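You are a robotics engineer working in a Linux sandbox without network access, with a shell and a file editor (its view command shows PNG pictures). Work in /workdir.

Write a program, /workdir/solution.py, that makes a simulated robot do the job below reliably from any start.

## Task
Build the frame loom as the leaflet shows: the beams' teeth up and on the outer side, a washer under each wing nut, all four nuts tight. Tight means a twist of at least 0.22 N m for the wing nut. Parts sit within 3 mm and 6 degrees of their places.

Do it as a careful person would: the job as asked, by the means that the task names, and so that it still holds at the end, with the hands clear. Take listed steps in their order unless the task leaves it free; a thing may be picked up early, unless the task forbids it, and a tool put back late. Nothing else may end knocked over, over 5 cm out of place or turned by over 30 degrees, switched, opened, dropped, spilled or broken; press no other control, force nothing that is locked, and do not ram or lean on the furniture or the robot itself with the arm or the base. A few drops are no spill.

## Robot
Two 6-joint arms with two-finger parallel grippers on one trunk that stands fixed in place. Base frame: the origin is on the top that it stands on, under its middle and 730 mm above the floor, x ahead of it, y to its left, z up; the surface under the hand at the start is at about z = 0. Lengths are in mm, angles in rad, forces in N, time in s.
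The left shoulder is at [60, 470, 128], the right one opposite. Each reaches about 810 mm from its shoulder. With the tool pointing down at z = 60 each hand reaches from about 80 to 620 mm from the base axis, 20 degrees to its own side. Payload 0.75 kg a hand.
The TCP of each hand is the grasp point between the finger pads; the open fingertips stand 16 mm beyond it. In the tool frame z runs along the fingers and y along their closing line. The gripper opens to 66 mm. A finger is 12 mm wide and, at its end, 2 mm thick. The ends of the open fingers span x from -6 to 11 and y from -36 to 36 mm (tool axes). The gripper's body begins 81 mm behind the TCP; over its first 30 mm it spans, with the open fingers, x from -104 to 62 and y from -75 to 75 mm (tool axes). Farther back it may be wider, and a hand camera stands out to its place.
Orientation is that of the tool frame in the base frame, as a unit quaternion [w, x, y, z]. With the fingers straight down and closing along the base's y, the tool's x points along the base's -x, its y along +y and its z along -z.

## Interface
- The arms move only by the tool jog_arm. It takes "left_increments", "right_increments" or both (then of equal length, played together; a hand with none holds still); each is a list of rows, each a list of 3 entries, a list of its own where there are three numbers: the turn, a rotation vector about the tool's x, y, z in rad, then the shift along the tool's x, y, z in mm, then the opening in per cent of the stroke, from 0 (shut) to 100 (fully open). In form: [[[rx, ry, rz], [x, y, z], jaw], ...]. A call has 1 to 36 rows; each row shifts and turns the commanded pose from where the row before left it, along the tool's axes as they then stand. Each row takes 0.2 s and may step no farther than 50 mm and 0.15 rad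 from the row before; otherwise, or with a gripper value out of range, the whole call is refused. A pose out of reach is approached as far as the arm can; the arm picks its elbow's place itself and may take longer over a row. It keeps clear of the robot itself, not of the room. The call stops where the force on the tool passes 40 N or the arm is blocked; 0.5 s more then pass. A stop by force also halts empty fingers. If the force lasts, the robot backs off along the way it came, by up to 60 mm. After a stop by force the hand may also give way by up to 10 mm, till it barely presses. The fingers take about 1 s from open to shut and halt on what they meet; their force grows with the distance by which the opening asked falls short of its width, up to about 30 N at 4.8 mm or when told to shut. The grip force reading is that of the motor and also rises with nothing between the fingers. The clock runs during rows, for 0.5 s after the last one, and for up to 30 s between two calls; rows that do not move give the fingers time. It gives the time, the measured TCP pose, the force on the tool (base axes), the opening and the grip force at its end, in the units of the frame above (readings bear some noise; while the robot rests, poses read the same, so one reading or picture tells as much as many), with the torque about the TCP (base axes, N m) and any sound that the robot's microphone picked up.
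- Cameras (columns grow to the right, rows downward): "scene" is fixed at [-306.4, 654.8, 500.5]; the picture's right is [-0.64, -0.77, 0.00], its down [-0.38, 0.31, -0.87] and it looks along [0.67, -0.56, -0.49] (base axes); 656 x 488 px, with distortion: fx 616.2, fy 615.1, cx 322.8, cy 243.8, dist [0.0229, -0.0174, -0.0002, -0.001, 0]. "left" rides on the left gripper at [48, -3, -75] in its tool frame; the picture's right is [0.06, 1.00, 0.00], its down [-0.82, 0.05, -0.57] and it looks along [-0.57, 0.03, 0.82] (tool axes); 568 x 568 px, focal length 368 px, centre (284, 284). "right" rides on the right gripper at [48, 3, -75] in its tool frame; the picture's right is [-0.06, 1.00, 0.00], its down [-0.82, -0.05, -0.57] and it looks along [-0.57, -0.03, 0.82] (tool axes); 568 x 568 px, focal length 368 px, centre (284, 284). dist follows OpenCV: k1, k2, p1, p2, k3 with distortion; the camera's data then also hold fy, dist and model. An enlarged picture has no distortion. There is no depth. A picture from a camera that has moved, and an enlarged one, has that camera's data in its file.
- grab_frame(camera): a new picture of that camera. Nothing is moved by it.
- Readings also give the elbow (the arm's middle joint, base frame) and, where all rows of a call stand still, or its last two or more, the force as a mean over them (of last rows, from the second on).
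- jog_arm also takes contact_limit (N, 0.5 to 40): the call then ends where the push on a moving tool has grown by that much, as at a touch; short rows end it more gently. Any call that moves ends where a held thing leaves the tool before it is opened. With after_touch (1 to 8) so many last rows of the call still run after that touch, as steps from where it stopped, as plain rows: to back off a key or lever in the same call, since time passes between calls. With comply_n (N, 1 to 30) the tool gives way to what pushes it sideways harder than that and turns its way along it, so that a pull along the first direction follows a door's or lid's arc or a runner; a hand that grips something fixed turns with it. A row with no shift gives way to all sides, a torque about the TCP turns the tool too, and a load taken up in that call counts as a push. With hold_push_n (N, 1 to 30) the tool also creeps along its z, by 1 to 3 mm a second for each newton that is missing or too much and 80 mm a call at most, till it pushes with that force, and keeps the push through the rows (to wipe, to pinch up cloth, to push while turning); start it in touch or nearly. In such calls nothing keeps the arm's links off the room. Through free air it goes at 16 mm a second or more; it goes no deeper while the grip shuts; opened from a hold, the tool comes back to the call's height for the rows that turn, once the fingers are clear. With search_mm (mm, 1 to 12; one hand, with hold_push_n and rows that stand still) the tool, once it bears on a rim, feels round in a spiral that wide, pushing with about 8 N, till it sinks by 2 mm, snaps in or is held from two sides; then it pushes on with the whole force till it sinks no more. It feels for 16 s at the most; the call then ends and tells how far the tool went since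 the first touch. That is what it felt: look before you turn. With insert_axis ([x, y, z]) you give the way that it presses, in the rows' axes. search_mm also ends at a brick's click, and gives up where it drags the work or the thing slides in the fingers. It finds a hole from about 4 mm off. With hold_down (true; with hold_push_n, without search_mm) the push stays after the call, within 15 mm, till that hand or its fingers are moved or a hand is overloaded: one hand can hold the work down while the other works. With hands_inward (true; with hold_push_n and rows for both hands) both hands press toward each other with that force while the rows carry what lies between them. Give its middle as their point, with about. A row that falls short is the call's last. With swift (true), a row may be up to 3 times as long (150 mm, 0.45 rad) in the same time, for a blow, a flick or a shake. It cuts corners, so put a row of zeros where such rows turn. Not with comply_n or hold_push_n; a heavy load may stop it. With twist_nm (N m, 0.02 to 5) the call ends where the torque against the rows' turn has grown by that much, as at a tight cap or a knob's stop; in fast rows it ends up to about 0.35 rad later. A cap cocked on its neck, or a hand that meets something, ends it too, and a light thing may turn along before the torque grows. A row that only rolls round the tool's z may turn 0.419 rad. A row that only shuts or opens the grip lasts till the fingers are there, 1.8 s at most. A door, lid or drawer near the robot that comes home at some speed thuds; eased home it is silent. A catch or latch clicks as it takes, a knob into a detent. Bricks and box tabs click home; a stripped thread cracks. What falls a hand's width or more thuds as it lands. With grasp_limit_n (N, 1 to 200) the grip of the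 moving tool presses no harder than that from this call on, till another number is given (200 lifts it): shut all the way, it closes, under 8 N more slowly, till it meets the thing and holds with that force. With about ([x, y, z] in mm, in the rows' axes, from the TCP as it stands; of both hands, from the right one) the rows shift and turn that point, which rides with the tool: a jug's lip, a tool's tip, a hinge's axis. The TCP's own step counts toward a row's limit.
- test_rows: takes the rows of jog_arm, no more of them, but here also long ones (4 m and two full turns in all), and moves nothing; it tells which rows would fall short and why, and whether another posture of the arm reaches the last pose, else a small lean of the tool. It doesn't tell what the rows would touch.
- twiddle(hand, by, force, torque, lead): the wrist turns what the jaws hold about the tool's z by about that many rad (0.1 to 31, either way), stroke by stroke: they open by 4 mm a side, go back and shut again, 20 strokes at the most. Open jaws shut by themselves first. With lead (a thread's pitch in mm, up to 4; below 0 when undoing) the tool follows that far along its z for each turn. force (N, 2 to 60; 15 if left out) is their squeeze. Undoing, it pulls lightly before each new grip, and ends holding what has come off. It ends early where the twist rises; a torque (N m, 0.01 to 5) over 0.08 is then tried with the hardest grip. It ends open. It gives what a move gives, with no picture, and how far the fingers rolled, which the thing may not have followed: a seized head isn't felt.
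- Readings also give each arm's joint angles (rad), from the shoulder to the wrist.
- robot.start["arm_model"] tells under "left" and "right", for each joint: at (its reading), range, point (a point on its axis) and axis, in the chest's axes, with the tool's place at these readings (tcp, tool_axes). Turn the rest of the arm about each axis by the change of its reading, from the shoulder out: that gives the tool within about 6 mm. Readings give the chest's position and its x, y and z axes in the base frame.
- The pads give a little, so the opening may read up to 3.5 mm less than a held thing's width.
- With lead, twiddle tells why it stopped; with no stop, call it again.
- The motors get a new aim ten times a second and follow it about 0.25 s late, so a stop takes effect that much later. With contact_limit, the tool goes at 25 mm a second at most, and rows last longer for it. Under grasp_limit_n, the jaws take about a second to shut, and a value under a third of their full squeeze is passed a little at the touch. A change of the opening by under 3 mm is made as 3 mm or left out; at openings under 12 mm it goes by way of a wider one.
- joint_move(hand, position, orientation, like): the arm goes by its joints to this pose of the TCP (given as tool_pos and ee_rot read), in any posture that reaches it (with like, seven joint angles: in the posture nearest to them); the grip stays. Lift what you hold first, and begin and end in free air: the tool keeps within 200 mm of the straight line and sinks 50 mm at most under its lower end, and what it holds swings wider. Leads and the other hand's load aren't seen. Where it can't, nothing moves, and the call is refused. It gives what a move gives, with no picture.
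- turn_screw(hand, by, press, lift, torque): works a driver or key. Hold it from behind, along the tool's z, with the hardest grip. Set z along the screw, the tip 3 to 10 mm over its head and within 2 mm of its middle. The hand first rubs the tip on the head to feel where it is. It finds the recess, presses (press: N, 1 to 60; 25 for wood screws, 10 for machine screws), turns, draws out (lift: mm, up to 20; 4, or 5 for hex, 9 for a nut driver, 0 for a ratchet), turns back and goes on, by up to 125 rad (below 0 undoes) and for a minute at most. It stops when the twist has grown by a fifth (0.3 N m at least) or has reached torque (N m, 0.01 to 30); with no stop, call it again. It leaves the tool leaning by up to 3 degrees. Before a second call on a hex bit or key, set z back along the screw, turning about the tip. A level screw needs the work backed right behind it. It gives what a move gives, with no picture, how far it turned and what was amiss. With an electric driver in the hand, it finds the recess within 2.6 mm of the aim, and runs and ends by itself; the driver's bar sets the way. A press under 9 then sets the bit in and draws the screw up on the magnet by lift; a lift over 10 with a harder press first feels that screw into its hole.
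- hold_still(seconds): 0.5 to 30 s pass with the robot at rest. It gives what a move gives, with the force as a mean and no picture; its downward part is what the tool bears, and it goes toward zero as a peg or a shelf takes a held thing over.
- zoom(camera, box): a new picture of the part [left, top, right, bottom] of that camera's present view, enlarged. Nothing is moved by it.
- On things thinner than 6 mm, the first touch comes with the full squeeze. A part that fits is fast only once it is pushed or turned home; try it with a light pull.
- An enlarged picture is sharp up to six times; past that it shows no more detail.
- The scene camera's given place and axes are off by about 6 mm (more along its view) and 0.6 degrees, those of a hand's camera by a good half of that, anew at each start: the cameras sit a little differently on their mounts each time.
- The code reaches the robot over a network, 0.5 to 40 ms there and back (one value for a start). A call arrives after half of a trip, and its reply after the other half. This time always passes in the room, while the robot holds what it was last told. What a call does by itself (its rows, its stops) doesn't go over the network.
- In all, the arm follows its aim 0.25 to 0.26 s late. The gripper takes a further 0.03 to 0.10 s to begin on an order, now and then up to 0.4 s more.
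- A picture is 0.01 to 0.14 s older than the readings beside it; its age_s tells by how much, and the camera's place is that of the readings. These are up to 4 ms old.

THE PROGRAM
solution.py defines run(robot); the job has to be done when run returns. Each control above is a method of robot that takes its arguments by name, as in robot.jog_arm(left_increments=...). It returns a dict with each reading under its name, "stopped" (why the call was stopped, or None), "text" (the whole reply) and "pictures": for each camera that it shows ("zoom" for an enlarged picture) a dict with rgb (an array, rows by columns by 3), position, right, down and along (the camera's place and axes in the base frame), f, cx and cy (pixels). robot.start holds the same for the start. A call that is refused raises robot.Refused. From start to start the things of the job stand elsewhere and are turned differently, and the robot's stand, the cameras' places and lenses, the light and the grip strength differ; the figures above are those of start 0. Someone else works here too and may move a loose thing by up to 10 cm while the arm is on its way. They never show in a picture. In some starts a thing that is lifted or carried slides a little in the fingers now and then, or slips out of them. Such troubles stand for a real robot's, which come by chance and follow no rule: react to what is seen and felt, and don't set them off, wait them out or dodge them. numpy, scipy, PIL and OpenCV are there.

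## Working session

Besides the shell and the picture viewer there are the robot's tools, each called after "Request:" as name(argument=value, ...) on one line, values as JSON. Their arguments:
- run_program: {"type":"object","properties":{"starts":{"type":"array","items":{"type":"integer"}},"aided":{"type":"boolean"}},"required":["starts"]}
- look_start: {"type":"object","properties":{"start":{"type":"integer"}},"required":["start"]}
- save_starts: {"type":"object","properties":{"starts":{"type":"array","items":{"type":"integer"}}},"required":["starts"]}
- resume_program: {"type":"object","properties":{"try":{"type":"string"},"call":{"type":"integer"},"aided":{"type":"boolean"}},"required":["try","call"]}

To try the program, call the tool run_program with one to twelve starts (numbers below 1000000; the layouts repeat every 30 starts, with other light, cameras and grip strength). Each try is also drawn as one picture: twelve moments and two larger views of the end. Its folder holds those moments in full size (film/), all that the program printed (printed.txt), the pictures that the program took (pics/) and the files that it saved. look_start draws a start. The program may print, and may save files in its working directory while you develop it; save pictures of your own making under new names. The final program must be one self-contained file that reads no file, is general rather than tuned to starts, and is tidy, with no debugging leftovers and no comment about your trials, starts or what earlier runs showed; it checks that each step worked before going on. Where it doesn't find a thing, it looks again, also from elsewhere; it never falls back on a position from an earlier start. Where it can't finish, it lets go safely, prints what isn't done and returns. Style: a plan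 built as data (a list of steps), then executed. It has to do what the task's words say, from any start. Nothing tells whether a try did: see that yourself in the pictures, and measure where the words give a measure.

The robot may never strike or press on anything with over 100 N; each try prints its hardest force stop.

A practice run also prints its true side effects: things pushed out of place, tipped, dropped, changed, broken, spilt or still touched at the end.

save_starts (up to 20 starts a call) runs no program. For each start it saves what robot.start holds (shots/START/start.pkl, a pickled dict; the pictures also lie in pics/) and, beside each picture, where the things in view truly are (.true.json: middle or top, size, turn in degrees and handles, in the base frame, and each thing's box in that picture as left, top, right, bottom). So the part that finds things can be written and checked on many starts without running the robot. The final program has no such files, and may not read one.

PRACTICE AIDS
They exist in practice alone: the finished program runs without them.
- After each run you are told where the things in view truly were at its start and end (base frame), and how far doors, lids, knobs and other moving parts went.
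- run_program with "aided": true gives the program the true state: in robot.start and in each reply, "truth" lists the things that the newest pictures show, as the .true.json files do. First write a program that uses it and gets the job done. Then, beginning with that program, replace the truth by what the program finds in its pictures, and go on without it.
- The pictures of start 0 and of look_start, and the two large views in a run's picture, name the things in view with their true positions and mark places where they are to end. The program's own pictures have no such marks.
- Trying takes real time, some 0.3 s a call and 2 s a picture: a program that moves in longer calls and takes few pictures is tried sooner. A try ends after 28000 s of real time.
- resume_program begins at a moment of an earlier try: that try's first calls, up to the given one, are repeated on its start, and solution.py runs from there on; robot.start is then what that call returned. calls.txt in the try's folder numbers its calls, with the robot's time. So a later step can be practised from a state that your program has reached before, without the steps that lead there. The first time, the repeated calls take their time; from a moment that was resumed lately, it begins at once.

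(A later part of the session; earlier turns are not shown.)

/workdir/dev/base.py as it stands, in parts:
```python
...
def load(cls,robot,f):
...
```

```bash
cd /workdir && cat src/70_loom.py src/80_plan.py dev/base.py dev/full.py dev/fake.py
```

```text
# ---------------------------------------------------------------- the loom

REACH = 535.0
PECKS = [(0, 0)] * 3 + [(1, 0), (-1, 0), (0, 1), (0, -1), (1.2, 1.2), (-1.2, -1.2), (-1.2, 1.2), (1.2, -1.2)]
TIGHT = 0.31


class Seat:
    """A part's place on the frame, the yaws in which it fits, and how far it slides on to get there."""

    def __init__(self, kind, x, y, z, yaws, depth):
        self.kind, self.depth, self.part = kind, depth, None
        self.poses = [flat(x, y, rad(yaw), z) for yaw in yaws]


class Loom(Hands):
    """Mounts the parts on the frame. The left hand mounts; the right hand passes it what lies on its side."""

    @property
    def frame(self):
        return self.all(FRAME)[0]

    def loose(self, kind):
        things = [thing for thing in self.all(kind) if thing.parent is None and not thing.lost]
        return sorted(things, key=lambda thing: norm(thing.middle - self.frame.middle))

    def seatings(self, seat, local):
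        """The poses in the frame at which the left hand can seat a part that it holds so, easiest first."""
        ways = []
        for place in seat.poses:
            T = self.frame.T @ place @ inv(local)
            cost = strain(self.left, T, shift(z=seat.depth + 30) @ T)
            if cost < np.inf:
                cost += 0.4 * (1 + T[:3, 0] @ unit(self.frame.middle - T[:3, 3]))
                cost += 9 * (seat.kind is NUT and self.left.solve(T)[5] > -0.4)
                ways.append((cost, T, place))
        parts = [thing for thing in self.things if thing.kind in KINDS]
        for cost, T, place in sorted(ways, key=lambda way: way[0]):
            if cost < 3.5 and self.clearance(hand_shape(STROKE), T, parts) > 8:
                yield place

    def seating(self, seat, local):
        for place in self.seatings(seat, local):
            return place
        raise Trouble('the hand cannot reach the seat of the %s' % seat.kind.name)

    def mounting_hold(self, thing, seat, most, skip=()):
        """A hold of the left hand with which the thing can go straight to its seat."""
        if thing.upright:
            for hold in self.holds([self.left], thing, MOUNTING):
                if hold.cost < most and self.fits_in(hold, skip) and any(True for _ in self.seatings(seat, hold.local)):
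                    return hold
        return None

    def fetch(self, seat):
        """Gets a part for the seat into the left hand."""
        for _ in range(5):
            if not self.loose(seat.kind):
                self.search(seat.kind)
            things = self.loose(seat.kind)
            for thing in things:
                hold = self.mounting_hold(thing, seat, 1.6)
                if hold:
                    return self.pick(hold)
            if not self.prepare(things, seat):
                break
        raise Trouble('no %s can be taken' % seat.kind.name)

    def prepare(self, things, seat):
        """Makes one move that brings one of the things nearer to being mounted; tells whether there was one."""
        def ready(there):
            return self.mounting_hold(there, seat, 0.7, [thing])

        def slanting(there):
            return any(abs(hold.pitch) > 0.6 and hold.cost < 1.5 for hold in self.slants(there, [thing]))

        for thing in things:
            if self.move(thing, RELAY if thing.shape.size < 50 else thing.middle, ready) if thing.upright else self.stand_up(thing, RELAY, ready):
                return True
        for thing in things:
            if not thing.upright and self.move(thing, thing.middle, slanting):
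                return True
        return False

    def locate_frame(self, arm, view):
        guess = levelled(self.frame.T)
        spread = spread_about(guess, view.T[:3, 3], 1.5, 0.3) + spread_of(3, 0, 0, 1.5)
        if not any(self.fit(self.frame, view, guess, spread * (mm / 5) ** 2, mm) for mm in (5, 16)):
            self.frame.lost = True
            raise Trouble('the frame is not where it was')

    def approach(self, seat):
        """Carries the part to just over its seat; gives a function for the hand's pose at a height over it."""
        arm, thing = self.left, self.left.held
        place = self.seating(seat, thing.local)

        def goal(up):
            return shift(z=up) @ self.frame.T @ place @ inv(thing.local)

        aside = 0 if thing.shape.size < 25 else 16 * np.sign(goal(0)[:3, 1] @ (goal(0)[:3, 3] - self.frame.middle))
        self.travel(arm, goal(seat.depth + 22) @ shift(y=aside))
        arm.rest()
        self.locate_held(arm)
        self.locate_frame(arm, arm.look(apply(self.frame.T @ place, thing.shape.tips), 45))
        arm.line(goal(seat.depth + 21))
        return goal

    def height(self, goal):
        return apply(self.left.T, TIP)[2] - apply(goal(0), TIP)[2]

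    def align(self, T):
        """Comes down to just over T, anew where the part has ended too far aside."""
        arm = self.left
        points = apply(arm.held.local, arm.held.shape.tips * [1, 1, 0])
        for _ in range(3):
            self.lower(arm, T, (7.5, 4.5, 2.3))
            aside = norm((apply(arm.T, points) - apply(T, points))[:, :2], axis=1).max()
            note('ALIGN', aside)
            if aside < 0.9:
                break
            arm.line(shift(z=21) @ T, 10)
        else:
            self.lower(arm, T, (7.5, 4.5, 2.3))

    def slide_on(self, seat, peck):
        """One try at sliding the part on, shifted by peck; tells whether it went on."""
        arm, goal = self.left, self.approach(seat)
        self.align(shift(*peck) @ goal(seat.depth))
        arm.creep(shift(*peck) @ goal(seat.depth - 5), TIP, 1.2)
        sunk = seat.depth - self.height(goal)
        note('PECK', arm.held, peck, sunk, np.array(arm.robot.last['left_force']))
        if seat.kind is NUT:
            if sunk > 1.2:
                return True
        elif sunk > 2.8:
            for _ in range(2):
                arm.creep(goal(-1), TIP, 3)
                note('HOME', self.height(goal), np.array(arm.robot.last['left_force']))
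                if self.height(goal) < 1.2:
                    return True
        arm.line(shift(z=seat.depth + 15 - self.height(goal)) @ arm.T, 6)
        return False

    def mount(self, seat):
        """Fetches a part and slides it on to its bolts or pegs, or into its slots. A nut gets its first half turn."""
        arm = self.left
        if not seat.part:
            if norm((self.frame.T @ seat.poses[0])[:2, 3] - arm.shoulder[:2, 3]) > REACH + 20:
                self.draw_frame()
            self.fetch(seat)
            if not any(self.slide_on(seat, peck) for peck in PECKS):
                raise Trouble('the %s does not go on' % seat.kind.name)
            if seat.kind is NUT:
                arm.roll(np.pi, 0.2)
            seat.part = arm.held
            self.release(arm, self.frame)
        self.confirm(seat)

    def confirm(self, seat):
        """Sees that the part sits in its seat; a nut may sit at any turn and height on its bolt."""
        arm, thing = self.left, seat.part
        place = thing.local = min(seat.poses, key=lambda place: norm(gap(place, thing.local)[3:]))
        if norm(apply(arm.T, TIP) - thing.middle) > 90:
            local = Hold(arm, Thing(seat.kind, np.eye(4)), seat.kind.grips[0], 1, 0).local
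            self.travel(arm, shift(z=HOVER) @ self.frame.T @ self.seating(seat, local) @ inv(local), 50)
        arm.rest()
        view = arm.look(apply(thing.T, thing.shape.tips), 40)
        self.locate_frame(arm, view)
        if seat.kind is NUT:
            view = arm.look(apply(thing.T, thing.shape.tips), 9)
            fits = [Fit(thing.shape, thing.T @ flat(0, 0, rad(yaw), up), spread_of(0.7, 2, 2, 20), [view], 4)
                    for yaw in range(0, 180, 30) for up in (0, 5)]
            found = inv(self.frame.T) @ max(fits, key=lambda f: f.count * f.share).T
            place = thing.local = flat(*place[:2, 3], yaw_of(found), min(found[2, 3], BOLT_TOP - 1.5))
        seen = self.fit(thing, view, thing.T, spread_of(1.5, 0.3, 3 if seat.kind is NUT else 0.5, 1.5), 4)
        note('CONFIRM', thing, seen, inv(place) @ thing.local, place[2, 3])
        if not seen or norm(gap(place, thing.local) / [2.5, 2.5, 2.5, 0.1, 0.1, 0.1]) > 1:
            thing.attach(None, thing.T)
            thing.lost, seat.part = not seen, None
            raise Trouble('the %s does not sit in its place' % thing.kind.name)
        thing.local = place

    def wrench(self, end, idle):
        """Turns the nut on in small steps, up to the joint angle end; tells whether it got tight."""
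        arm, twists, yaw = self.left, [0.0], yaw_of(self.frame.T)
        arm.settle()
        while arm.q[5] < end:
            arm.roll(rad(5))
            twists.append(arm.twist - idle)
            note('TWIST', deg(arm.q[5]), twists[-1], arm.opening)
            if min(twists[-2:]) > TIGHT - 0.03 and np.mean(twists[-2:]) > TIGHT:
                return True
            if twists[-1] > 0.15:
                self.locate_frame(arm, arm.look())
                if abs(wrap(yaw_of(self.frame.T) - yaw)) > rad(3):
                    if np.mean(twists[-2:]) < TIGHT - 0.05:
                        raise Trouble('the frame turns with the nut')
                    return True
        return False

    def screw_down(self, seat):
        """Turns the nut by half turns, gripping its hub between the wings, till it is tight."""
        arm, nut = self.left, seat.part

        def goal():
            ways = [self.frame.T @ pointing((*nut.local[:2, 3], BOLT_TOP + 13), yaw_of(nut.local) + turn)
                    for turn in (0, np.pi)]
            return min(ways, key=lambda T: abs(backward(inv(arm.base) @ T)[5] + np.pi / 2))

        self.travel(arm, shift(z=28) @ goal(), 42)
        self.lower(arm, goal(), (4, 0))
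        arm.settle()
        idle = [0.06]
        for _ in range(20):
            start = arm.aim[5]
            arm.grip(0)
            note('STROKE', apply(inv(self.frame.T) @ arm.T, 16 * EZ) - nut.local[:3, 3] * [1, 1, 0], deg(arm.q[5]), arm.opening, idle[-1])
            if not 9.5 < arm.opening < 15.5:
                raise Trouble('the fingers missed the wing nut on its bolt')
            try:
                arm.roll(min(np.pi, LIMITS[1, 5] - start), 0.2, twist_nm=0.15)
                idle.append(arm.twist)
            except Stopped:
                if self.wrench(min(start + np.pi, LIMITS[1, 5]), np.median(idle)):
                    break
            arm.grip(42)
            arm.roll(max(-np.pi, LIMITS[0, 5] - arm.aim[5]))
            arm.trim(goal())
        else:
            raise Trouble('the wing nut does not get tight')
        arm.roll(arm.q[5] - arm.aim[5])
        arm.grip(30)
        arm.line(shift(z=HOVER) @ arm.T, 20)

    def tighten(self, seat):
        """Puts a nut on its bolt, if there is none, and screws it down tight."""
        self.mount(seat)
        self.screw_down(seat)
        self.confirm(seat)
        if seat.part.local[2, 3] > seat.poses[0][2, 3] + 1.3:
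            raise Trouble('the wing nut is not down on its washer')

    def workable(self, T, reach):
        """Whether the left hand can turn right round over each bolt of a frame at T."""
        bolts = apply(T, [(x, y, BEAM_TOP + 16) for x, y in BOLTS])
        spans = norm(bolts[:, :2] - self.left.shoulder[:2, 3], axis=1)
        fixed = [thing for thing in self.things if thing.kind not in KINDS]
        return spans.max() < reach and spans.min() > 230 and all(
            thing.shape.distance(apply(inv(thing.T), [bolt + up * EZ]), 200) > 120
            for thing in fixed for bolt in bolts for up in (85, 140))

    def frame_berth(self):
        """A workable place for the frame with little in its way; also what it sweeps over, and what lies there."""
        frame, ways = self.frame, []
        start = outline_of(apply(frame.T, frame.shape.tips))
        others = [(thing, thing.footprints()) for thing in self.things if thing is not frame and thing.parent is None]
        for x, y, turn in product(range(-180, 41, 10), range(-20, 221, 10), (0, -12, 12, -24, 24)):
            T = levelled(nudge(frame.T, np.r_[x, y, 0, 0, 0, rad(turn)]))
            if self.workable(T, REACH):
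                sweep = outline_of(np.vstack([start, outline_of(apply(T, frame.shape.tips), 14)]))
                met = [thing for thing, outlines in others
                       if any(cv2.intersectConvexConvex(sweep, outline)[0] > 0 for outline in outlines)]
                if all(thing.kind.grips for thing in met):
                    cost = np.hypot(x, y) + 2 * abs(turn) + sum(50 + thing.shape.size / 2 for thing in met)
                    ways.append((cost, T, sweep, met))
        if not ways:
            raise Trouble('there is no place for the frame')
        return min(ways, key=lambda way: way[0])[1:]

    def draw_frame(self):
        """Slides the frame to where the left hand reaches all of it, clearing its way first."""
        arm, frame = self.left, self.frame
        for _ in range(8):
            if self.workable(frame.T, REACH + 14):
                return
            place, sweep, met = self.frame_berth()
            note('FRAME', frame.T, '->', place, *met)
            if met:
                wider = [outline_of(sweep, 8)]
                if not any(self.move(thing, thing.middle, lambda there: True, wider) for thing in met):
                    break
                continue
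            holds = [hold for hold in self.holds([arm], frame, MOVING) if self.fits_in(hold)
                     and strain(arm, place @ inv(hold.local)) < 1.5]
            if not holds:
                break
            self.pick(holds[0])
            arm.line(place @ inv(frame.local), 8, learn=False)
            self.release(arm)
            frame.local = levelled(frame.T)
            arm.rest()
            self.locate_frame(arm, arm.look())
        raise Trouble('the frame cannot be brought within reach')

    def recover(self):
        """Frees the hands and finds the frame again, so that a step can begin anew."""
        for arm in self.arms:
            if arm.held or lowest(hand_shape(STROKE), arm.T) < 70:
                self.empty(arm)
        if self.all(FRAME) and self.frame.lost:
            self.search(FRAME)
            if self.frame.lost:
                raise Trouble('the frame is not to be found')

    def retire(self):
        for arm in self.arms:
            self.park(arm)


# ---------------------------------------------------------------- the plan

TRIES = 8


def plan(job):
    """The leaflet's steps, as (what is to be done, action, arguments)."""
    near, every = np.sign(job.frame.T[1, 0]), range(0, 360, 30)
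    beams = [Seat(WARP_BEAM, 130 * end, 0, RAIL, [90 - 90 * end], BOLT_TOP - RAIL) for end in (near, -near)]
    washers = [Seat(WASHER, x, y, BEAM_TOP, every, BOLT_TOP - BEAM_TOP) for x, y in BOLTS]
    nuts = [Seat(NUT, x, y, BEAM_TOP + 1.6, every, BOLT_TOP - BEAM_TOP - 1.6) for x, y in BOLTS]
    stick = Seat(STICK, -60, 0, RAIL, [0, 180], PEG_TOP - RAIL)
    blocks = [Seat(BLOCK, 25, y, RAIL, [0, 180], PEG_TOP - RAIL) for y in (-85, 85)]
    bar = Seat(BAR, 25, 0, RAIL + 20, [0, 180], 16)
    return [('first warp beam', job.mount, beams[:1]),
            ('frame within reach', job.draw_frame, []),
            ('second warp beam', job.mount, beams[1:]),
            *[('washer %d' % (i + 1), job.mount, [seat]) for i, seat in enumerate(washers)],
            *[('wing nut %d' % (i + 1), job.tighten, [seat]) for i, seat in enumerate(nuts)],
            ('lease stick', job.mount, [stick]),
            *[('heddle block %d' % (i + 1), job.mount, [seat]) for i, seat in enumerate(blocks)],
            ('heddle bar', job.mount, [bar])]


def attempt(job, name, action, arguments):
    """Does one step, setting things right and trying anew where it fails; tells whether it got done."""
    for tried in range(TRIES):
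        try:
            if tried:
                job.recover()
            action(*arguments)
            return True
        except (Trouble, Stopped, job.robot.Refused) as trouble:
            print('%s: %s' % (name, trouble))
            note('TROUBLE', name, trouble)
    return False


def run(robot):
    job = Loom(robot)
    undone = ['finding the frame']
    if attempt(job, 'looking round', job.survey, []) and job.all(FRAME):
        steps = plan(job)
        while steps and attempt(job, *steps[0]):
            steps.pop(0)
        undone = [name for name, _, _ in steps]
    attempt(job, 'freeing the hands', job.recover, [])
    attempt(job, 'drawing back', job.retire, [])
    print('Not done: ' + ', '.join(undone) if undone else 'The loom is built.')
import sys,os,pickle,time,glob,json
for _f in sorted(glob.glob('/workdir/src/[1-8]*.py')): exec(compile(open(_f).read(),_f,'exec'))
np.set_printoptions(precision=2,suppress=True,linewidth=160)
def draw(v,s,T,im=None,col=(0,255,0),k=1):
    im=cv2.resize(v.rgb,None,fx=k,fy=k,interpolation=cv2.INTER_CUBIC) if im is None else im
    eye=apply(inv(T),v.T[:3,3]);X,o,m=s.outline(eye);X=X[m];m=~s.hides(eye,X+.2*o[m],s.owner[m][:,None]!=np.arange(len(s.stuffs)),-.1);at,d=v.pixels(apply(T,X[m]))
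    for u in np.round((at[d>5]+.5)*k-.5).astype(int):
        if 0<=u[0]<im.shape[1] and 0<=u[1]<im.shape[0]: im[u[1],u[0]]=col
    return im
def sheet(ims,cols,f,size=None):
    from PIL import Image
    ims=[cv2.resize(i,(size,size),interpolation=cv2.INTER_AREA) if size else i for i in ims]
    while len(ims)%cols: ims.append(0*ims[0])
    Image.fromarray(np.vstack([np.hstack(ims[i:i+cols]) for i in range(0,len(ims),cols)])).save(f,quality=90)
def loadviews(run,tag,arm):
    out=[]
    for d in pickle.load(open(f'/workdir/runs/{run}/views.pkl','rb')):
        if d['tag']==tag and d['side']==arm.side:
            v=View(dict(rgb=cv2.imdecode(d['rgb'],1),f=d['f'],cx=d['c'][0]+.5,cy=d['c'][1]+.5),arm.grey);v.q=d['q'];v.opening=d['opening'];out.append(arm.place(v))
    return out
class Spy:
    """counts calls so that a state can be saved for resume_program"""
    def __init__(s,r): s.r=r;s.n=0;s.start=r.start;s.Refused=r.Refused;s.last=r.start;s.truth=[]
    def __getattr__(s,k):
        if k.startswith('__'): raise AttributeError(k)
        f=getattr(s.r,k)
        def g(*a,**o):
            s.n+=1;x=f(*a,**o)
            if 'clock' in x: s.last=x
            s.reply=x;s.truth=x.get('truth',s.truth)
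            return x
        return g
SPY=[None];LOGF=[None]
def fmt(x):
    if isinstance(x,np.ndarray) and x.shape==(4,4): return '(%.1f %.1f %.1f|%.1f %.1f %.1f)'%(*x[:3,3],*deg(rot_log(x[:3,:3])))
    if isinstance(x,np.ndarray): return '['+' '.join('%.2f'%v for v in x.ravel())+']'
    if isinstance(x,(float,np.floating)): return '%.2f'%x
    if isinstance(x,Thing): return x.kind.name
    return str(x)
def note(what,*a):
    n=SPY[0].n if SPY[0] else 0
    if a and isinstance(a[0],View):
        v,t,f=a[:3];os.makedirs('fits',exist_ok=True)
        im=draw(v,t.shape,t.T,col=(255,0,0));cv2.imwrite(f'fits/{n:04d}.jpg',draw(v,t.shape,f.T,im)[...,::-1])
        a=(t,'share',f.share,int(f.count),gap(t.T,f.T)*[1,1,1,57.3,57.3,57.3],*a[3:])
    with open('log.txt','a') as o: print(n,'t%.0f'%(SPY[0].last['clock'] if SPY[0] else 0),what,*map(fmt,a),file=o)
ALLK=KINDS+[LEAFLET,STAND]
def save(job,name):
    th=job.things;A=list(job.arms)
    ref=lambda x:None if x is None else ('arm',A.index(x)) if x in A else ('thing',th.index(x))
    d=dict(n=SPY[0].n,things=[(ALLK.index(t.kind),ref(t.parent),{k:v for k,v in vars(t).items() if k not in('kind','shape','parent')}) for t in th],
      arms=[({k:v for k,v in vars(a).items() if k not in('robot','held')},ref(a.held)) for a in A],
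      sights=[(ref(s.arm),ref(s.thing),s.q,s.seen,s.weight) for s in job.sights if s.thing is None or s.thing in th],
      job={k:v for k,v in vars(job).items() if k not in('things','sights','left','right','arms','robot')})
    pickle.dump(d,open(f'state_{name}.pkl','wb'));note('SAVED',name)
def load(cls,robot,f):
    d=pickle.load(open(f,'rb'));job=cls.__new__(cls);job.robot=robot;robot.n=d['n'];vars(job).update(d['job'])
    A=job.left,job.right=job.arms=tuple(Arm.__new__(Arm) for _ in range(2));th=job.things=[Thing(ALLK[k],np.eye(4)) for k,_,_ in d['things']]
    de=lambda r:None if r is None else (A if r[0]=='arm' else th)[r[1]]
    for t,(_,p,v) in zip(th,d['things']): vars(t).update(v);t.parent=de(p)
    for a,(v,h) in zip(A,d['arms']): vars(a).update(v);a.held=de(h);a.robot=robot
    job.sights=[]
    for a,t,q,seen,w in d['sights']:
        s=Sight.__new__(Sight);s.arm,s.thing,s.q,s.seen,s.weight=de(a),de(t),q,seen,w;job.sights.append(s)
    return job
exec(open('/workdir/dev/base.py').read())
RESUME=None
def run(robot):
    robot=SPY[0]=Spy(robot)
    if RESUME: job=load(Loom,robot,RESUME)
    else:
        job=Loom(robot);job.done=0;attempt(job,'survey',job.survey,[]);job.near=np.sign(job.frame.T[1,0]);save(job,'0')
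        note('missing',[k.name for k in KINDS if job.missing(k)])
    steps=plan(job)
    for i,st in enumerate(steps):
        if i<job.done: continue
        note('STEP',st[0])
        if not attempt(job,*st): print('FAILED',st[0]);break
        job.done=i+1;save(job,str(i+1))
    attempt(job,'free',job.recover,[]);attempt(job,'retire',job.retire,[])
exec(open('/workdir/dev/base.py').read())
def note(what,*a):
    if what in('MOVE','STAND','FRAME'): LOG.append(what[0]+':'+(a[0].kind.name.split()[-1]+a[1][0]+('%d/%d'%(a[2],a[3]) if what=='STAND' else '') if what!='FRAME' else '%d,%d,%d'%(*(a[2][:2,3]-a[0][:2,3]),deg(wrap(yaw_of(a[2])-yaw_of(a[0]))))))
    if what=='travel' and a[3]<10: LOG.append('room%.0f'%a[3])
LOG=[]
def layout(st):
    T=[]
    for c in('scene','left','right'):
        for t in json.load(open(f'/workdir/shots/{st}/pics/000_{c}.true.json'))['things']:
            if not any(u['name']==t['name'] and norm(np.subtract(u['centre'],t['centre']))<3 for u in T): T.append(t)
    return T
class FArm(Arm):
    def play(s,rows,**o): s.q=s.aim.copy();s.opening=s.jaw if s.jaw else s.pending;CALLS[0]+=1
    @staticmethod
    def friction(q): return np.zeros(6)
CALLS=[0]
class Fake(Loom):
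    def __init__(s,st,rng=None):
        class R: pass
        R.start=pickle.load(open(f'/workdir/shots/{st}/start.pkl','rb'));R.last={'left_force':[0]}
        Bench.__init__(s);s.robot=R;s.left,s.right=s.arms=FArm(R,'left'),FArm(R,'right')
        for t in layout(st):
            for k in KINDS:
                if t['name'].endswith(k.name):
                    rest=k.rests[1] if k is NUT else k.rests[0];z=16 if k is WASHER else 8 if k is NUT and t['centre'][2]>12 else 0
                    s.things.append(Thing(k,flat(*t['centre'][:2],rad(t['yaw']),z)@rest))
        F=s.frame;F.local=levelled(F.T);B=s.all(BOARD)[0];B.local=levelled(B.T)
        s.things.append(Thing(LEAFLET,flat(max(482,apply(F.T,F.shape.tips)[:,0].max()+6),F.T[1,3]+12,0)));s.gather([])
        for a in s.arms: a.swing(a.solve(station(a,*PARKED)),jaw=STROKE)
    def pick(s,h): h.arm.pending=h.grip.width;Loom.pick(s,h)
    def locate(s,*a): pass
    def locate_held(s,*a): pass
    def locate_frame(s,*a): pass
    def fit(s,*a): return True
    def search(s,k): LOG.append('SEARCH')
FArm.look=lambda *a:None
if __name__=='__main__':
  for st in map(int,sys.argv[1:]):
    LOG.clear();CALLS[0]=0;j=Fake(st);t=time.time();s=np.sign(j.frame.T[1,0])
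    try:
        j.mount(Seat(WARP_BEAM,130*s,0,RAIL,[0 if s>0 else 180],27));j.draw_frame();j.mount(Seat(WARP_BEAM,-130*s,0,RAIL,[180 if s>0 else 0],27))
        for b in BOLTS[:len(j.all(WASHER))]: j.mount(Seat(WASHER,*b,BEAM_TOP,range(0,360,30),12))
        for b in BOLTS[:len(j.all(NUT))]: j.mount(Seat(NUT,*b,BEAM_TOP+1.6,range(0,360,30),10.4))
        j.mount(Seat(STICK,-60,0,RAIL,[0,180],13.5))
        for y in(-85,85): j.mount(Seat(BLOCK,25,y,RAIL,[0,180],13.5))
        j.mount(Seat(BAR,25,0,38,[0,180],16))
    except (Trouble,Stopped) as e: LOG.append('TROUBLE '+str(e))
    print(st,'%.0fs'%(time.time()-t),CALLS[0],' '.join(LOG).replace('M:washerr','w'),flush=True)
```

```bash
cd /workdir && ls runs tools shots | head -120; ls start0/pics; ls runs/021_start1 | head -40
```

```text
runs:
002_start1
004_start13
005_start13
006_start13
007_start10
007_start20
007_start3
008_start10
008_start20
008_start3
009_start10
009_start20
009_start3
010_start12
010_start22
010_start6
011_start12
011_start22
011_start6
012_start1
012_start10
012_start11
012_start14
012_start15
012_start19
012_start21
012_start24
012_start8
012_start9
013_start1
013_start11
013_start24
014_start1
014_start11
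014_start24
015_start1
016_start1
017_start1
018_start1
019_start1
020_start1
021_start1
021_start11
021_start24

shots:
0
1
10
11
12
13
14
15
16
17
18
19
2
20
21
22
23
24
25
26
27
28
29
3
4
5
6
7
8
9

tools:
kin.py
sheet.py
tab.py
000_left.json
000_left.png
000_right.json
000_right.png
000_scene.json
000_scene.png
calls.txt
film
film.png
fits
log.txt
pics
printed.txt
solution.py
state_0.pkl
state_1.pkl
state_10.pkl
state_2.pkl
state_3.pkl
state_4.pkl
state_5.pkl
state_6.pkl
state_7.pkl
state_8.pkl
state_9.pkl
```

View /workdir/start0/pics/000_scene.png

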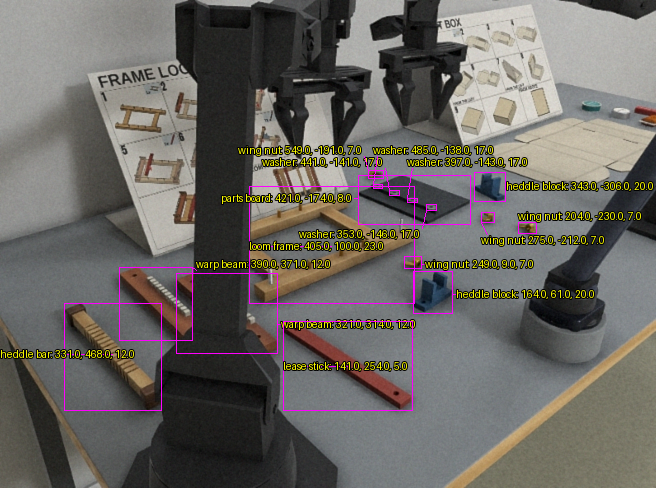

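```bash
cd /workdir && grep -v "creep\|travel" runs/021_start24/log.txt | cut -c1-170 | awk '/STEP wing nut 1/{f=1} f' | grep -v "STROKE\|TWIST" | head -90
```

```text
410 t532 STEP wing nut 1
410 t532 STAND wing nut right -36.00 18.00 [234.00 -54.00 7.00] -> (272.4 -7.4 2.2|10.9 -18.8 -118.8)
414 t540 fit wing nut share 0.83 267 [0.47 1.40 0.01 -15.81 -3.28 -0.02]
414 t540 TROUBLE wing nut 1 the wing nut does not lie as it seemed to
417 t543 STAND wing nut right 36.00 17.56 [187.12 -102.85 7.06] -> (267.3 -6.0 2.1|13.8 13.8 89.2)
421 t548 fit wing nut share 0.97 261 [0.10 -0.07 2.22 3.99 7.54 0.44]
426 t554 grip error (0.8 0.2 -0.9|-0.7 0.6 -0.2)
427 t555 opening 33.40 35
432 t562 fit wing nut share 0.86 209 [2.43 -0.40 -0.62 -0.26 -2.82 0.11]
432 t562 in hand (9.7 -0.4 21.8|-94.0 -93.7 49.0)
442 t577 fit wing nut share 0.73 234 [-0.61 -0.71 0.54 1.20 0.17 -8.45]
447 t583 grip error (0.3 -0.7 1.4|-0.2 0.4 0.1)
448 t584 opening 12.80 14
452 t590 fit wing nut share 0.82 200 [0.64 -0.11 -0.69 0.36 1.37 -0.15]
452 t590 in hand (-1.1 0.0 16.9|179.9 0.2 -1.2)
453 t590 fit frame share 0.93 138 [0.38 0.15 0.30 0.07 0.37 0.12]
458 t595 ALIGN 1.39
463 t601 ALIGN 0.26
464 t603 PECK wing nut (0, 0) 2.39 [-2.70 3.50 13.90]
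470 t610 fit frame share 0.95 189 [-1.19 0.08 -0.13 0.02 -0.13 0.34]
471 t610 fit wing nut share 0.83 247 [0.23 -0.05 0.11 -0.02 -0.41 0.01]
471 t610 CONFIRM wing nut True (0.2 -0.0 0.1|0.0 -0.4 0.0) 43.42
530 t730 fit frame share 0.99 153 [-0.71 -0.89 -0.42 -0.05 -0.08 -0.50]
532 t730 fit frame share 0.99 167 [-0.43 -0.14 0.18 0.00 -0.04 -0.15]
534 t731 fit frame share 0.98 162 [0.21 0.08 -0.21 0.00 0.01 0.04]
540 t736 fit frame share 0.99 127 [0.70 0.43 -0.29 0.18 0.18 0.39]
541 t736 fit wing nut share 0.69 223 [-0.16 0.22 -0.03 0.90 1.13 -0.00]
541 t736 CONFIRM wing nut True (0.3 -0.1 -0.0|-0.1 -1.4 -0.0) 38.11
541 t736 SAVED 8
541 t736 STEP wing nut 2
541 t736 STAND wing nut right -36.00 17.56 [228.70 -126.07 7.04] -> (272.4 -7.4 2.1|10.6 -18.4 -118.9)
545 t743 fit wing nut share 0.89 279 [1.13 1.47 0.27 1.64 -0.99 2.90]
550 t749 grip error (-0.2 -0.4 0.6|0.0 0.8 0.0)
551 t750 opening 33.60 35
556 t755 fit wing nut share 0.86 239 [-0.08 -0.33 0.64 0.51 0.28 0.29]
556 t755 in hand (-5.8 -0.3 18.1|-94.3 94.9 -48.9)
566 t771 fit wing nut share 0.86 270 [1.20 0.68 1.25 0.87 -0.75 0.11]
571 t777 grip error (0.9 -0.6 1.5|-0.0 0.5 0.1)
572 t778 opening 12.80 14
577 t791 fit wing nut share 0.87 216 [-0.62 0.40 -0.53 -0.39 -0.01 0.60]
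577 t791 in hand (-1.5 0.4 16.2|0.9 179.5 -0.2)
578 t791 fit frame share 1.00 176 [-0.36 -0.03 0.25 -0.31 -0.31 -0.05]
583 t796 ALIGN 0.82
584 t798 PECK wing nut (0, 0) 1.25 [-1.60 1.70 8.70]
590 t806 fit frame share 0.99 101 [-0.02 -0.14 -0.12 0.29 0.20 0.28]
591 t806 fit wing nut share 0.85 245 [-0.08 0.31 0.05 1.19 1.00 0.01]
591 t806 CONFIRM wing nut True (0.3 -0.0 0.1|0.5 -1.5 0.0) 43.50
653 t923 fit frame share 0.94 94 [-1.67 1.12 0.72 -0.02 0.05 -0.53]
655 t924 fit frame share 0.99 105 [0.08 -0.57 0.02 -0.03 -0.04 0.07]
657 t925 fit frame share 1.00 108 [0.67 -0.36 0.16 0.00 -0.01 0.17]
659 t926 fit frame share 0.98 113 [-0.31 0.47 0.02 0.02 0.04 -0.31]
665 t930 fit frame share 0.93 92 [0.56 -0.57 -0.17 -0.02 -0.02 0.12]
666 t930 fit wing nut share 0.73 232 [0.05 -0.08 0.02 -1.57 0.61 -0.01]
666 t930 CONFIRM wing nut True (-0.1 -0.1 0.0|0.3 1.7 -0.0) 37.88
666 t930 SAVED 9
666 t930 STEP wing nut 3
666 t930 MOVE wing nut right [234.47 -52.60 6.99] -> (242.8 -52.3 7.0|74.2 -61.0 -61.0)
670 t939 fit wing nut share 0.71 194 [-0.67 -0.22 1.50 -2.05 -1.33 -0.70]
675 t945 grip error (0.2 1.1 -0.2|-0.0 0.1 -0.2)
676 t946 opening 10.10 17
678 t948 TROUBLE wing nut 3 the fingers missed the wing nut
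681 t951 MOVE wing nut right [233.78 -52.71 8.34] -> (242.9 -52.4 7.0|73.8 -61.7 -61.7)
684 t953 fit wing nut share 0.14 38 [1.41 -0.59 -0.27 -2.34 2.70 -4.65]
686 t954 found wing nut [-8.35 -5.64 -2.14 0.21 0.15 -0.71]
687 t954 fit wing nut share 0.55 164 [0.05 0.51 -0.45 0.56 1.14 1.24]
687 t954 TROUBLE wing nut 3 the wing nut is not where it was
690 t957 TROUBLE wing nut 3 no wing nut can be taken
690 t957 TROUBLE wing nut 3 no wing nut can be taken
690 t957 TROUBLE wing nut 3 no wing nut can be taken
690 t957 TROUBLE wing nut 3 no wing nut can be taken
690 t957 TROUBLE wing nut 3 no wing nut can be taken
690 t957 TROUBLE wing nut 3 no wing nut can be taken
```

```bash
cd /workdir && cat > /tmp/a.py <<'E'
import json,numpy as np
from numpy.linalg import norm
def layout(st):
    T=[]
    for c in('scene','left','right'):
        for t in json.load(open(f'/workdir/shots/{st}/pics/000_{c}.true.json'))['things']:
            if not any(u['name']==t['name'] and norm(np.subtract(u['centre'],t['centre']))<3 for u in T): T.append(t)
    return T
print([t for t in layout(24) if 'nut' in t['name']])
for st in range(30):
    print(st,[(tuple(round(x) for x in t['centre'][:2]),round(t['centre'][2],1)) for t in layout(st) if 'nut' in t['name']])
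E
python3 /tmp/a.py; ls runs/021_start24/fits | tr '\n' ' '
```

```text
[{'name': 'wing nut', 'centre': [381.0, -79.0, 7.0], 'size': [35.0, 14.0, 18.0], 'yaw': -155.0, 'tilt': 130, 'foot_top_z': [-4.0, 18.0], 'box': [428, 330, 444, 346]}, {'name': 'wing nut', 'centre': [202.0, -103.0, 7.0], 'size': [35.0, 14.0, 18.0], 'yaw': 112.0, 'tilt': 90, 'foot_top_z': [0.0, 14.0], 'box': [345, 389, 376, 406]}, {'name': 'wing nut', 'centre': [243.0, -125.0, 7.0], 'size': [35.0, 14.0, 18.0], 'yaw': -95.0, 'tilt': 90, 'foot_top_z': [0.0, 14.0], 'box': [384, 381, 411, 399]}, {'name': 'wing nut', 'centre': [263.0, 16.0, 7.0], 'size': [35.0, 14.0, 18.0], 'yaw': -78.0, 'tilt': 90, 'foot_top_z': [0.0, 14.0], 'box': [305, 336, 329, 351]}]
0 [((204, -230), 7.0), ((549, -191), 7.0), ((275, -212), 7.0), ((249, 9), 7.0)]
1 [((296, -125), 7.0), ((389, -75), 7.0), ((254, -219), 7.0)]
2 [((279, -261), 7.0), ((197, -107), 7.0), ((168, -55), 7.0), ((468, -255), 7.0)]
3 [((285, -110), 7.0), ((239, -208), 7.0), ((533, -174), 7.0), ((290, -175), 7.0)]
4 [((232, -56), 7.0), ((211, 4), 7.0), ((373, -197), 15.0), ((250, -203), 7.0)]
5 [((228, -202), 7.0), ((149, 9), 7.0), ((141, -80), 7.0), ((501, -248), 7.0)]
6 [((146, -10), 7.0), ((185, 51), 7.0), ((299, -242), 7.0), ((363, -271), 7.0)]
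7 [((236, -138), 7.0), ((321, -81), 7.0), ((303, -137), 7.0), ((441, -244), 7.0)]
8 [((298, -192), 7.0), ((402, -210), 15.0), ((557, -189), 7.0)]
9 [((264, 93), 6.0), ((194, -88), 7.0), ((532, -190), 7.0)]
10 [((256, 88), 7.0), ((243, -136), 7.0), ((269, -247), 7.0)]
11 [((491, -176), 15.0), ((292, -180), 7.0), ((496, -285), 7.0), ((377, -77), 7.0)]
12 [((175, -91), 7.0), ((357, -257), 7.0), ((523, -161), 7.0), ((186, -159), 7.0)]
13 [((160, -10), 16.0), ((289, -238), 7.0), ((199, -59), 7.0), ((536, -183), 7.0)]
14 [((248, -140), 7.0), ((473, -93), 15.0), ((486, -180), 7.0), ((226, 28), 7.0)]
15 [((278, -152), 7.0), ((463, -128), 9.0), ((153, -147), 7.0), ((401, -115), 15.0)]
16 [((211, -155), 7.0), ((129, -120), 7.0), ((315, -68), 9.0), ((94, -86), 7.0)]
17 [((152, 48), 7.0), ((543, -195), 7.0), ((185, -236), 7.0), ((429, -272), 7.0)]
18 [((571, -198), 7.0), ((197, 93), 16.0), ((447, -288), 7.0), ((529, -274), 7.0)]
19 [((226, -254), 7.0), ((352, -238), 7.0), ((333, -84), 9.0), ((196, -52), 7.0)]
20 [((192, -233), 7.0), ((237, -108), 7.0), ((197, -142), 7.0), ((438, -176), 15.0)]
21 [((254, -108), 7.0), ((209, -83), 7.0), ((552, -154), 7.0)]
22 [((239, 72), 7.0), ((454, -268), 7.0), ((303, -142), 7.0), ((354, -222), 15.0)]
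23 [((115, 97), 7.0), ((171, -39), 7.0), ((366, -173), 7.0), ((467, -105), 7.0)]
24 [((381, -79), 7.0), ((202, -103), 7.0), ((243, -125), 7.0), ((263, 16), 7.0)]
25 [((282, -250), 7.0), ((522, -197), 7.0), ((237, 48), 7.0), ((397, -215), 15.0)]
26 [((215, 157), 7.0), ((441, -141), 15.0), ((444, -212), 7.0), ((245, -49), 7.0)]
27 [((143, -99), 7.0), ((204, -24), 7.0), ((420, -268), 7.0), ((283, -87), 7.0)]
28 [((306, -183), 7.0), ((177, -121), 7.0), ((524, -205), 7.0), ((205, -238), 7.0)]
29 [((223, 57), 7.0), ((438, -284), 7.0), ((573, -179), 7.0), ((232, -18), 7.0)]
0093.jpg 0103.jpg 0104.jpg 0116.jpg 0120.jpg 0131.jpg 0141.jpg 0153.jpg 0158.jpg 0168.jpg 0169.jpg 0186.jpg 0190.jpg 0201.jpg 0211.jpg 0221.jpg 0222.jpg 0232.jpg 0233.jpg 0250.jpg 0254.jpg 0265.jpg 0275.jpg 0285.jpg 0286.jpg 0296.jpg 0297.jpg 0309.jpg 0313.jpg 0324.jpg 0334.jpg 0344.jpg 0345.jpg 0357.jpg 0361.jpg 0372.jpg 0382.jpg 0392.jpg 0393.jpg 0410.jpg 0414.jpg 0421.jpg 0432.jpg 0442.jpg 0452.jpg 0453.jpg 0470.jpg 0471.jpg 0530.jpg 0532.jpg 0534.jpg 0540.jpg 0541.jpg 0545.jpg 0556.jpg 0566.jpg 0577.jpg 0578.jpg 0590.jpg 0591.jpg 0653.jpg 0655.jpg 0657.jpg 0659.jpg 0665.jpg 0666.jpg 0670.jpg 0684.jpg 0687.jpg 
```

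```bash
cd /workdir && cat > /tmp/a.py <<'E'
import json,numpy as np,cv2
from numpy.linalg import norm
def layout(st):
    T=[]
    for c in('scene','left','right'):
        for t in json.load(open(f'/workdir/shots/{st}/pics/000_{c}.true.json'))['things']:
            if not any(u['name']==t['name'] and norm(np.subtract(u['centre'],t['centre']))<3 for u in T): T.append(t)
    return T
for st in range(30):
    print(st,[(round(t['centre'][2]),t.get('tilt'),t.get('foot_top_z')) for t in layout(st) if 'nut' in t['name'] and (t.get('tilt')!=90 or t['centre'][2] not in (7,15))],[(t['name'],t.get('tilt')) for t in layout(st) if 'nut' not in t['name'] and t.get('tilt')])
ims=[cv2.resize(cv2.imread(f'/workdir/runs/021_start24/fits/{n}.jpg'),(300,300)) for n in ('0414','0421','0545','0670','0684','0687')]
cv2.imwrite('/workdir/tmp/a.jpg',np.vstack([np.hstack(ims[:3]),np.hstack(ims[3:])]))
E
python3 /tmp/a.py
```

```text
0 [] []
1 [] []
2 [] []
3 [] []
4 [] []
5 [] []
6 [] []
7 [] []
8 [] []
9 [(6, 121, [-5.0, 17.0])] []
10 [] []
11 [] []
12 [] []
13 [(16, 90, [9.0, 23.0])] []
14 [] []
15 [(9, 79, [0.0, 17.0])] []
16 [(9, 80, [0.0, 17.0])] []
17 [] []
18 [(16, 90, [9.0, 23.0])] []
19 [(9, 110, [-6.0, 23.0])] []
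20 [] []
21 [] []
22 [] []
23 [] []
24 [(7, 130, [-4.0, 18.0])] []
25 [] []
26 [] []
27 [] []
28 [(7, 95, [-6.0, 19.0])] []
29 [] []
```

View /workdir/tmp/a.jpg

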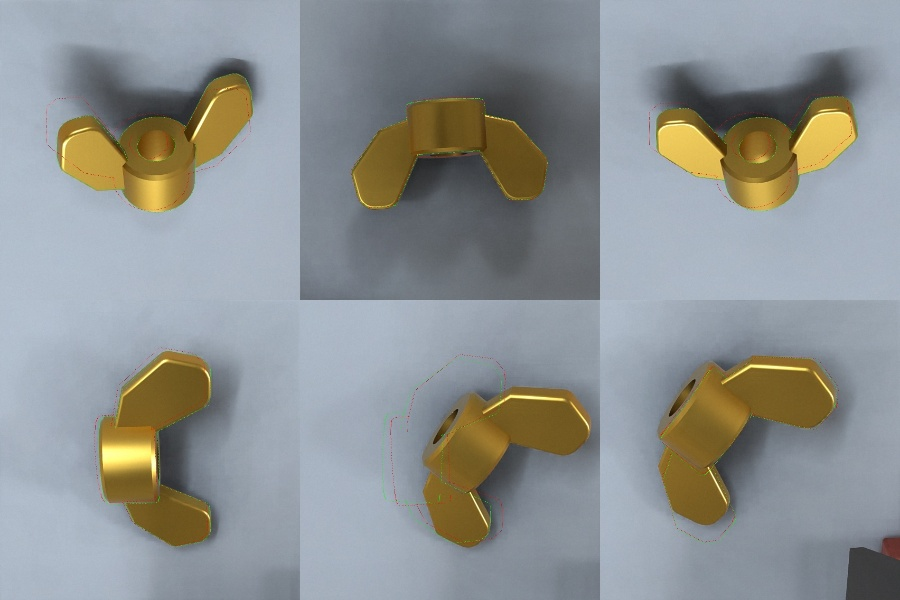

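```bash
cd /workdir && grep -v "creep\|travel" runs/021_start11/log.txt | cut -c1-150 | grep -v "fit frame\|ALIGN\|HOME\|SAVED" | head -100; cat runs/021_start11/printed.txt | tail -12
```

```text
90 t144 missing []
90 t144 STEP first warp beam
93 t152 fit warp beam share 0.74 382 [0.10 -0.01 0.12 -0.07 0.21 -0.00]
98 t157 grip error (0.8 0.9 1.4|-0.2 0.4 -0.2)
99 t158 opening 29.20 30
103 t165 fit warp beam share 0.64 229 [0.02 0.07 0.04 0.03 -0.06 -0.02]
103 t165 in hand (2.1 -0.1 18.1|-127.1 127.0 -0.4)
125 t190 PECK warp beam (0, 0) 5.72 [0.60 -0.20 0.40]
131 t196 fit warp beam share 0.71 250 [0.33 0.04 0.39 -0.08 -0.12 0.11]
131 t196 CONFIRM warp beam True (0.0 -0.3 0.4|-0.1 0.1 0.1) 20.00
131 t196 STEP frame within reach
131 t196 FRAME (377.9 95.1 -0.4|-0.0 -0.0 -87.9) -> (317.9 185.1 0.0|0.0 0.0 -99.9)
139 t206 grip error (0.8 0.1 1.2|0.3 0.1 -0.0)
140 t207 opening 27.50 28
146 t215 STEP second warp beam
151 t221 fit warp beam share 0.86 380 [-0.02 0.18 0.32 -0.15 -0.01 -0.12]
156 t226 grip error (0.2 0.9 1.0|-0.1 0.1 -0.1)
157 t227 opening 29.20 30
161 t231 fit warp beam share 0.70 246 [0.28 0.02 -0.47 -0.04 -0.29 0.03]
161 t231 in hand (2.6 0.1 19.0|-127.0 127.1 -0.4)
178 t250 PECK warp beam (0, 0) 4.08 [-0.60 0.50 -0.50]
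184 t257 fit warp beam share 0.72 255 [0.11 -0.01 0.26 0.06 0.27 0.07]
184 t257 in hand (2.5 0.1 18.7|-127.1 127.3 -0.1)
206 t282 PECK warp beam (0, 0) 2.74 [-0.60 0.10 1.60]
210 t284 fit warp beam share 0.71 251 [-0.03 -0.07 -0.22 0.02 0.04 0.04]
210 t284 in hand (2.6 -0.0 18.9|-127.1 127.4 -0.1)
222 t298 PECK warp beam (0, 0) 2.91 [0.20 0.00 -0.30]
228 t304 fit warp beam share 0.76 271 [-0.11 0.21 0.51 0.31 0.06 -0.30]
228 t304 CONFIRM warp beam True (-0.2 -0.1 0.5|-0.1 0.3 -0.3) 20.00
228 t304 STEP washer 1
228 t304 MOVE washer right [339.85 -137.65 16.80] -> (270.0 -6.0 0.0|0.0 0.0 -92.7)
232 t311 fit washer share 0.99 290 [0.36 0.86 -0.04 0.03 0.09 7.70]
237 t317 grip error (0.7 -0.1 0.4|0.1 -0.1 0.2)
238 t318 opening 16.60 18
243 t321 fit washer share 0.83 158 [-0.23 -0.22 -0.08 1.47 3.82 -0.10]
243 t321 in hand (2.1 -0.2 13.7|124.8 -124.6 -2.8)
254 t338 fit washer share 0.95 289 [0.81 -0.56 -0.19 -0.01 0.11 -1.80]
259 t343 grip error (0.2 0.1 -2.4|-0.0 -0.3 0.1)
260 t344 opening 15.80 18
262 t347 TROUBLE washer 1 stopped in row 9 (left hand): the held thing left the tool; the commanded pose is now the measured one
265 t350 MOVE washer right [383.97 -139.99 16.81] -> (270.0 -6.0 0.0|0.0 0.0 -92.7)
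269 t357 fit washer share 0.99 294 [-0.11 1.09 -0.03 0.04 0.03 6.72]
274 t362 grip error (0.4 -0.8 2.3|0.4 -0.2 0.0)
275 t364 opening 16.60 18
280 t367 fit washer share 0.89 167 [0.10 -0.12 -0.08 -1.58 4.25 0.11]
280 t367 in hand (1.5 -0.1 10.9|126.0 -126.3 -6.3)
291 t383 fit washer share 0.97 293 [0.60 0.26 -0.14 -0.05 0.06 3.65]
296 t389 grip error (0.3 0.1 -2.6|0.2 -0.4 0.1)
297 t390 opening 15.80 18
299 t393 TROUBLE washer 1 stopped in row 7 (left hand): the held thing left the tool; the commanded pose is now the measured one
302 t396 MOVE washer right [427.99 -141.73 16.79] -> (270.0 -6.0 0.0|0.0 0.0 -92.7)
306 t402 fit washer share 1.00 310 [-0.14 0.93 -0.05 0.01 0.08 6.96]
311 t408 grip error (2.0 -1.0 1.8|0.8 -0.1 -0.0)
312 t409 opening 16.60 18
317 t413 fit washer share 0.88 166 [0.29 0.06 -0.11 -0.96 4.62 0.06]
317 t413 in hand (1.2 0.1 11.7|125.3 -125.5 -6.6)
328 t429 fit washer share 0.96 287 [0.54 -0.15 -0.07 -0.09 -0.03 4.78]
333 t435 grip error (-0.1 -0.1 -2.1|0.4 0.3 0.0)
334 t436 opening 15.80 18
338 t440 fit washer share 0.99 201 [0.13 0.39 0.00 0.01 -2.46 0.07]
338 t440 in hand (5.4 0.3 16.5|89.7 -155.5 3.8)
345 t448 PECK washer (0, 0) 5.89 [0.30 -0.40 1.20]
351 t453 fit washer share 0.68 80 [0.21 -0.48 -0.04 0.04 0.03 -0.17]
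351 t453 CONFIRM washer True (0.2 0.5 -0.0|-0.0 0.0 -0.2) 36.00
351 t453 STEP washer 2
351 t453 MOVE washer right [472.03 -143.83 16.79] -> (270.0 -6.0 0.0|0.0 0.0 -92.7)
355 t460 fit washer share 0.95 293 [-0.03 1.28 -0.25 0.13 0.37 7.48]
360 t465 grip error (0.4 0.2 -0.9|-0.3 -0.1 -0.3)
361 t467 opening 16.70 18
366 t471 fit washer share 0.85 152 [-2.03 0.18 -0.09 0.77 4.79 -0.02]
366 t471 in hand (4.6 0.1 15.0|124.6 -124.5 -4.7)
376 t486 fit washer share 0.95 286 [2.14 0.85 -0.09 -0.08 0.03 -4.66]
381 t492 grip error (0.2 0.5 -2.3|0.1 -0.0 0.1)
382 t493 opening 15.80 18
384 t497 TROUBLE washer 2 stopped in row 9 (left hand): the held thing left the tool; the commanded pose is now the measured one
390 t502 found washer [14.27 -58.98 -0.35 0.01 0.04 2.08]
390 t502 found washer [18.34 -35.19 13.59 0.01 0.01 2.27]
390 t502 found washer [-19.38 -32.48 13.38 0.01 0.00 2.46]
393 t506 fit washer share 0.94 284 [-0.64 0.38 -0.20 0.18 0.05 2.17]
398 t512 grip error (-0.5 0.7 -1.9|0.0 -0.2 0.3)
399 t513 opening 15.70 18
403 t516 fit washer share 0.95 210 [1.39 1.48 0.02 -0.55 -0.59 0.01]
403 t516 in hand (7.5 0.1 16.4|127.2 127.2 -1.6)
420 t535 PECK washer (0, 0) 5.07 [-0.30 0.20 0.80]
426 t540 fit washer share 0.86 98 [-0.15 -0.32 -0.14 0.28 -0.03 -0.13]
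426 t540 CONFIRM washer True (0.1 -0.3 -0.1|0.2 0.2 -0.1) 36.00
426 t540 STEP washer 3
426 t540 TROUBLE washer 3 no washer can be taken
426 t540 TROUBLE washer 3 no washer can be taken
426 t540 TROUBLE washer 3 no washer can be taken
426 t540 TROUBLE washer 3 no washer can be taken
426 t540 TROUBLE washer 3 no washer can be taken
426 t540 TROUBLE washer 3 no washer can be taken
426 t540 TROUBLE washer 3 no washer can be taken
426 t540 TROUBLE washer 3 no washer can be taken
washer 1: stopped in row 9 (left hand): the held thing left the tool; the commanded pose is now the measured one
washer 1: stopped in row 7 (left hand): the held thing left the tool; the commanded pose is now the measured one
washer 2: stopped in row 9 (left hand): the held thing left the tool; the commanded pose is now the measured one
washer 3: no washer can be taken
washer 3: no washer can be taken
washer 3: no washer can be taken
washer 3: no washer can be taken
washer 3: no washer can be taken
washer 3: no washer can be taken
washer 3: no washer can be taken
washer 3: no washer can be taken
FAILED washer 3
```

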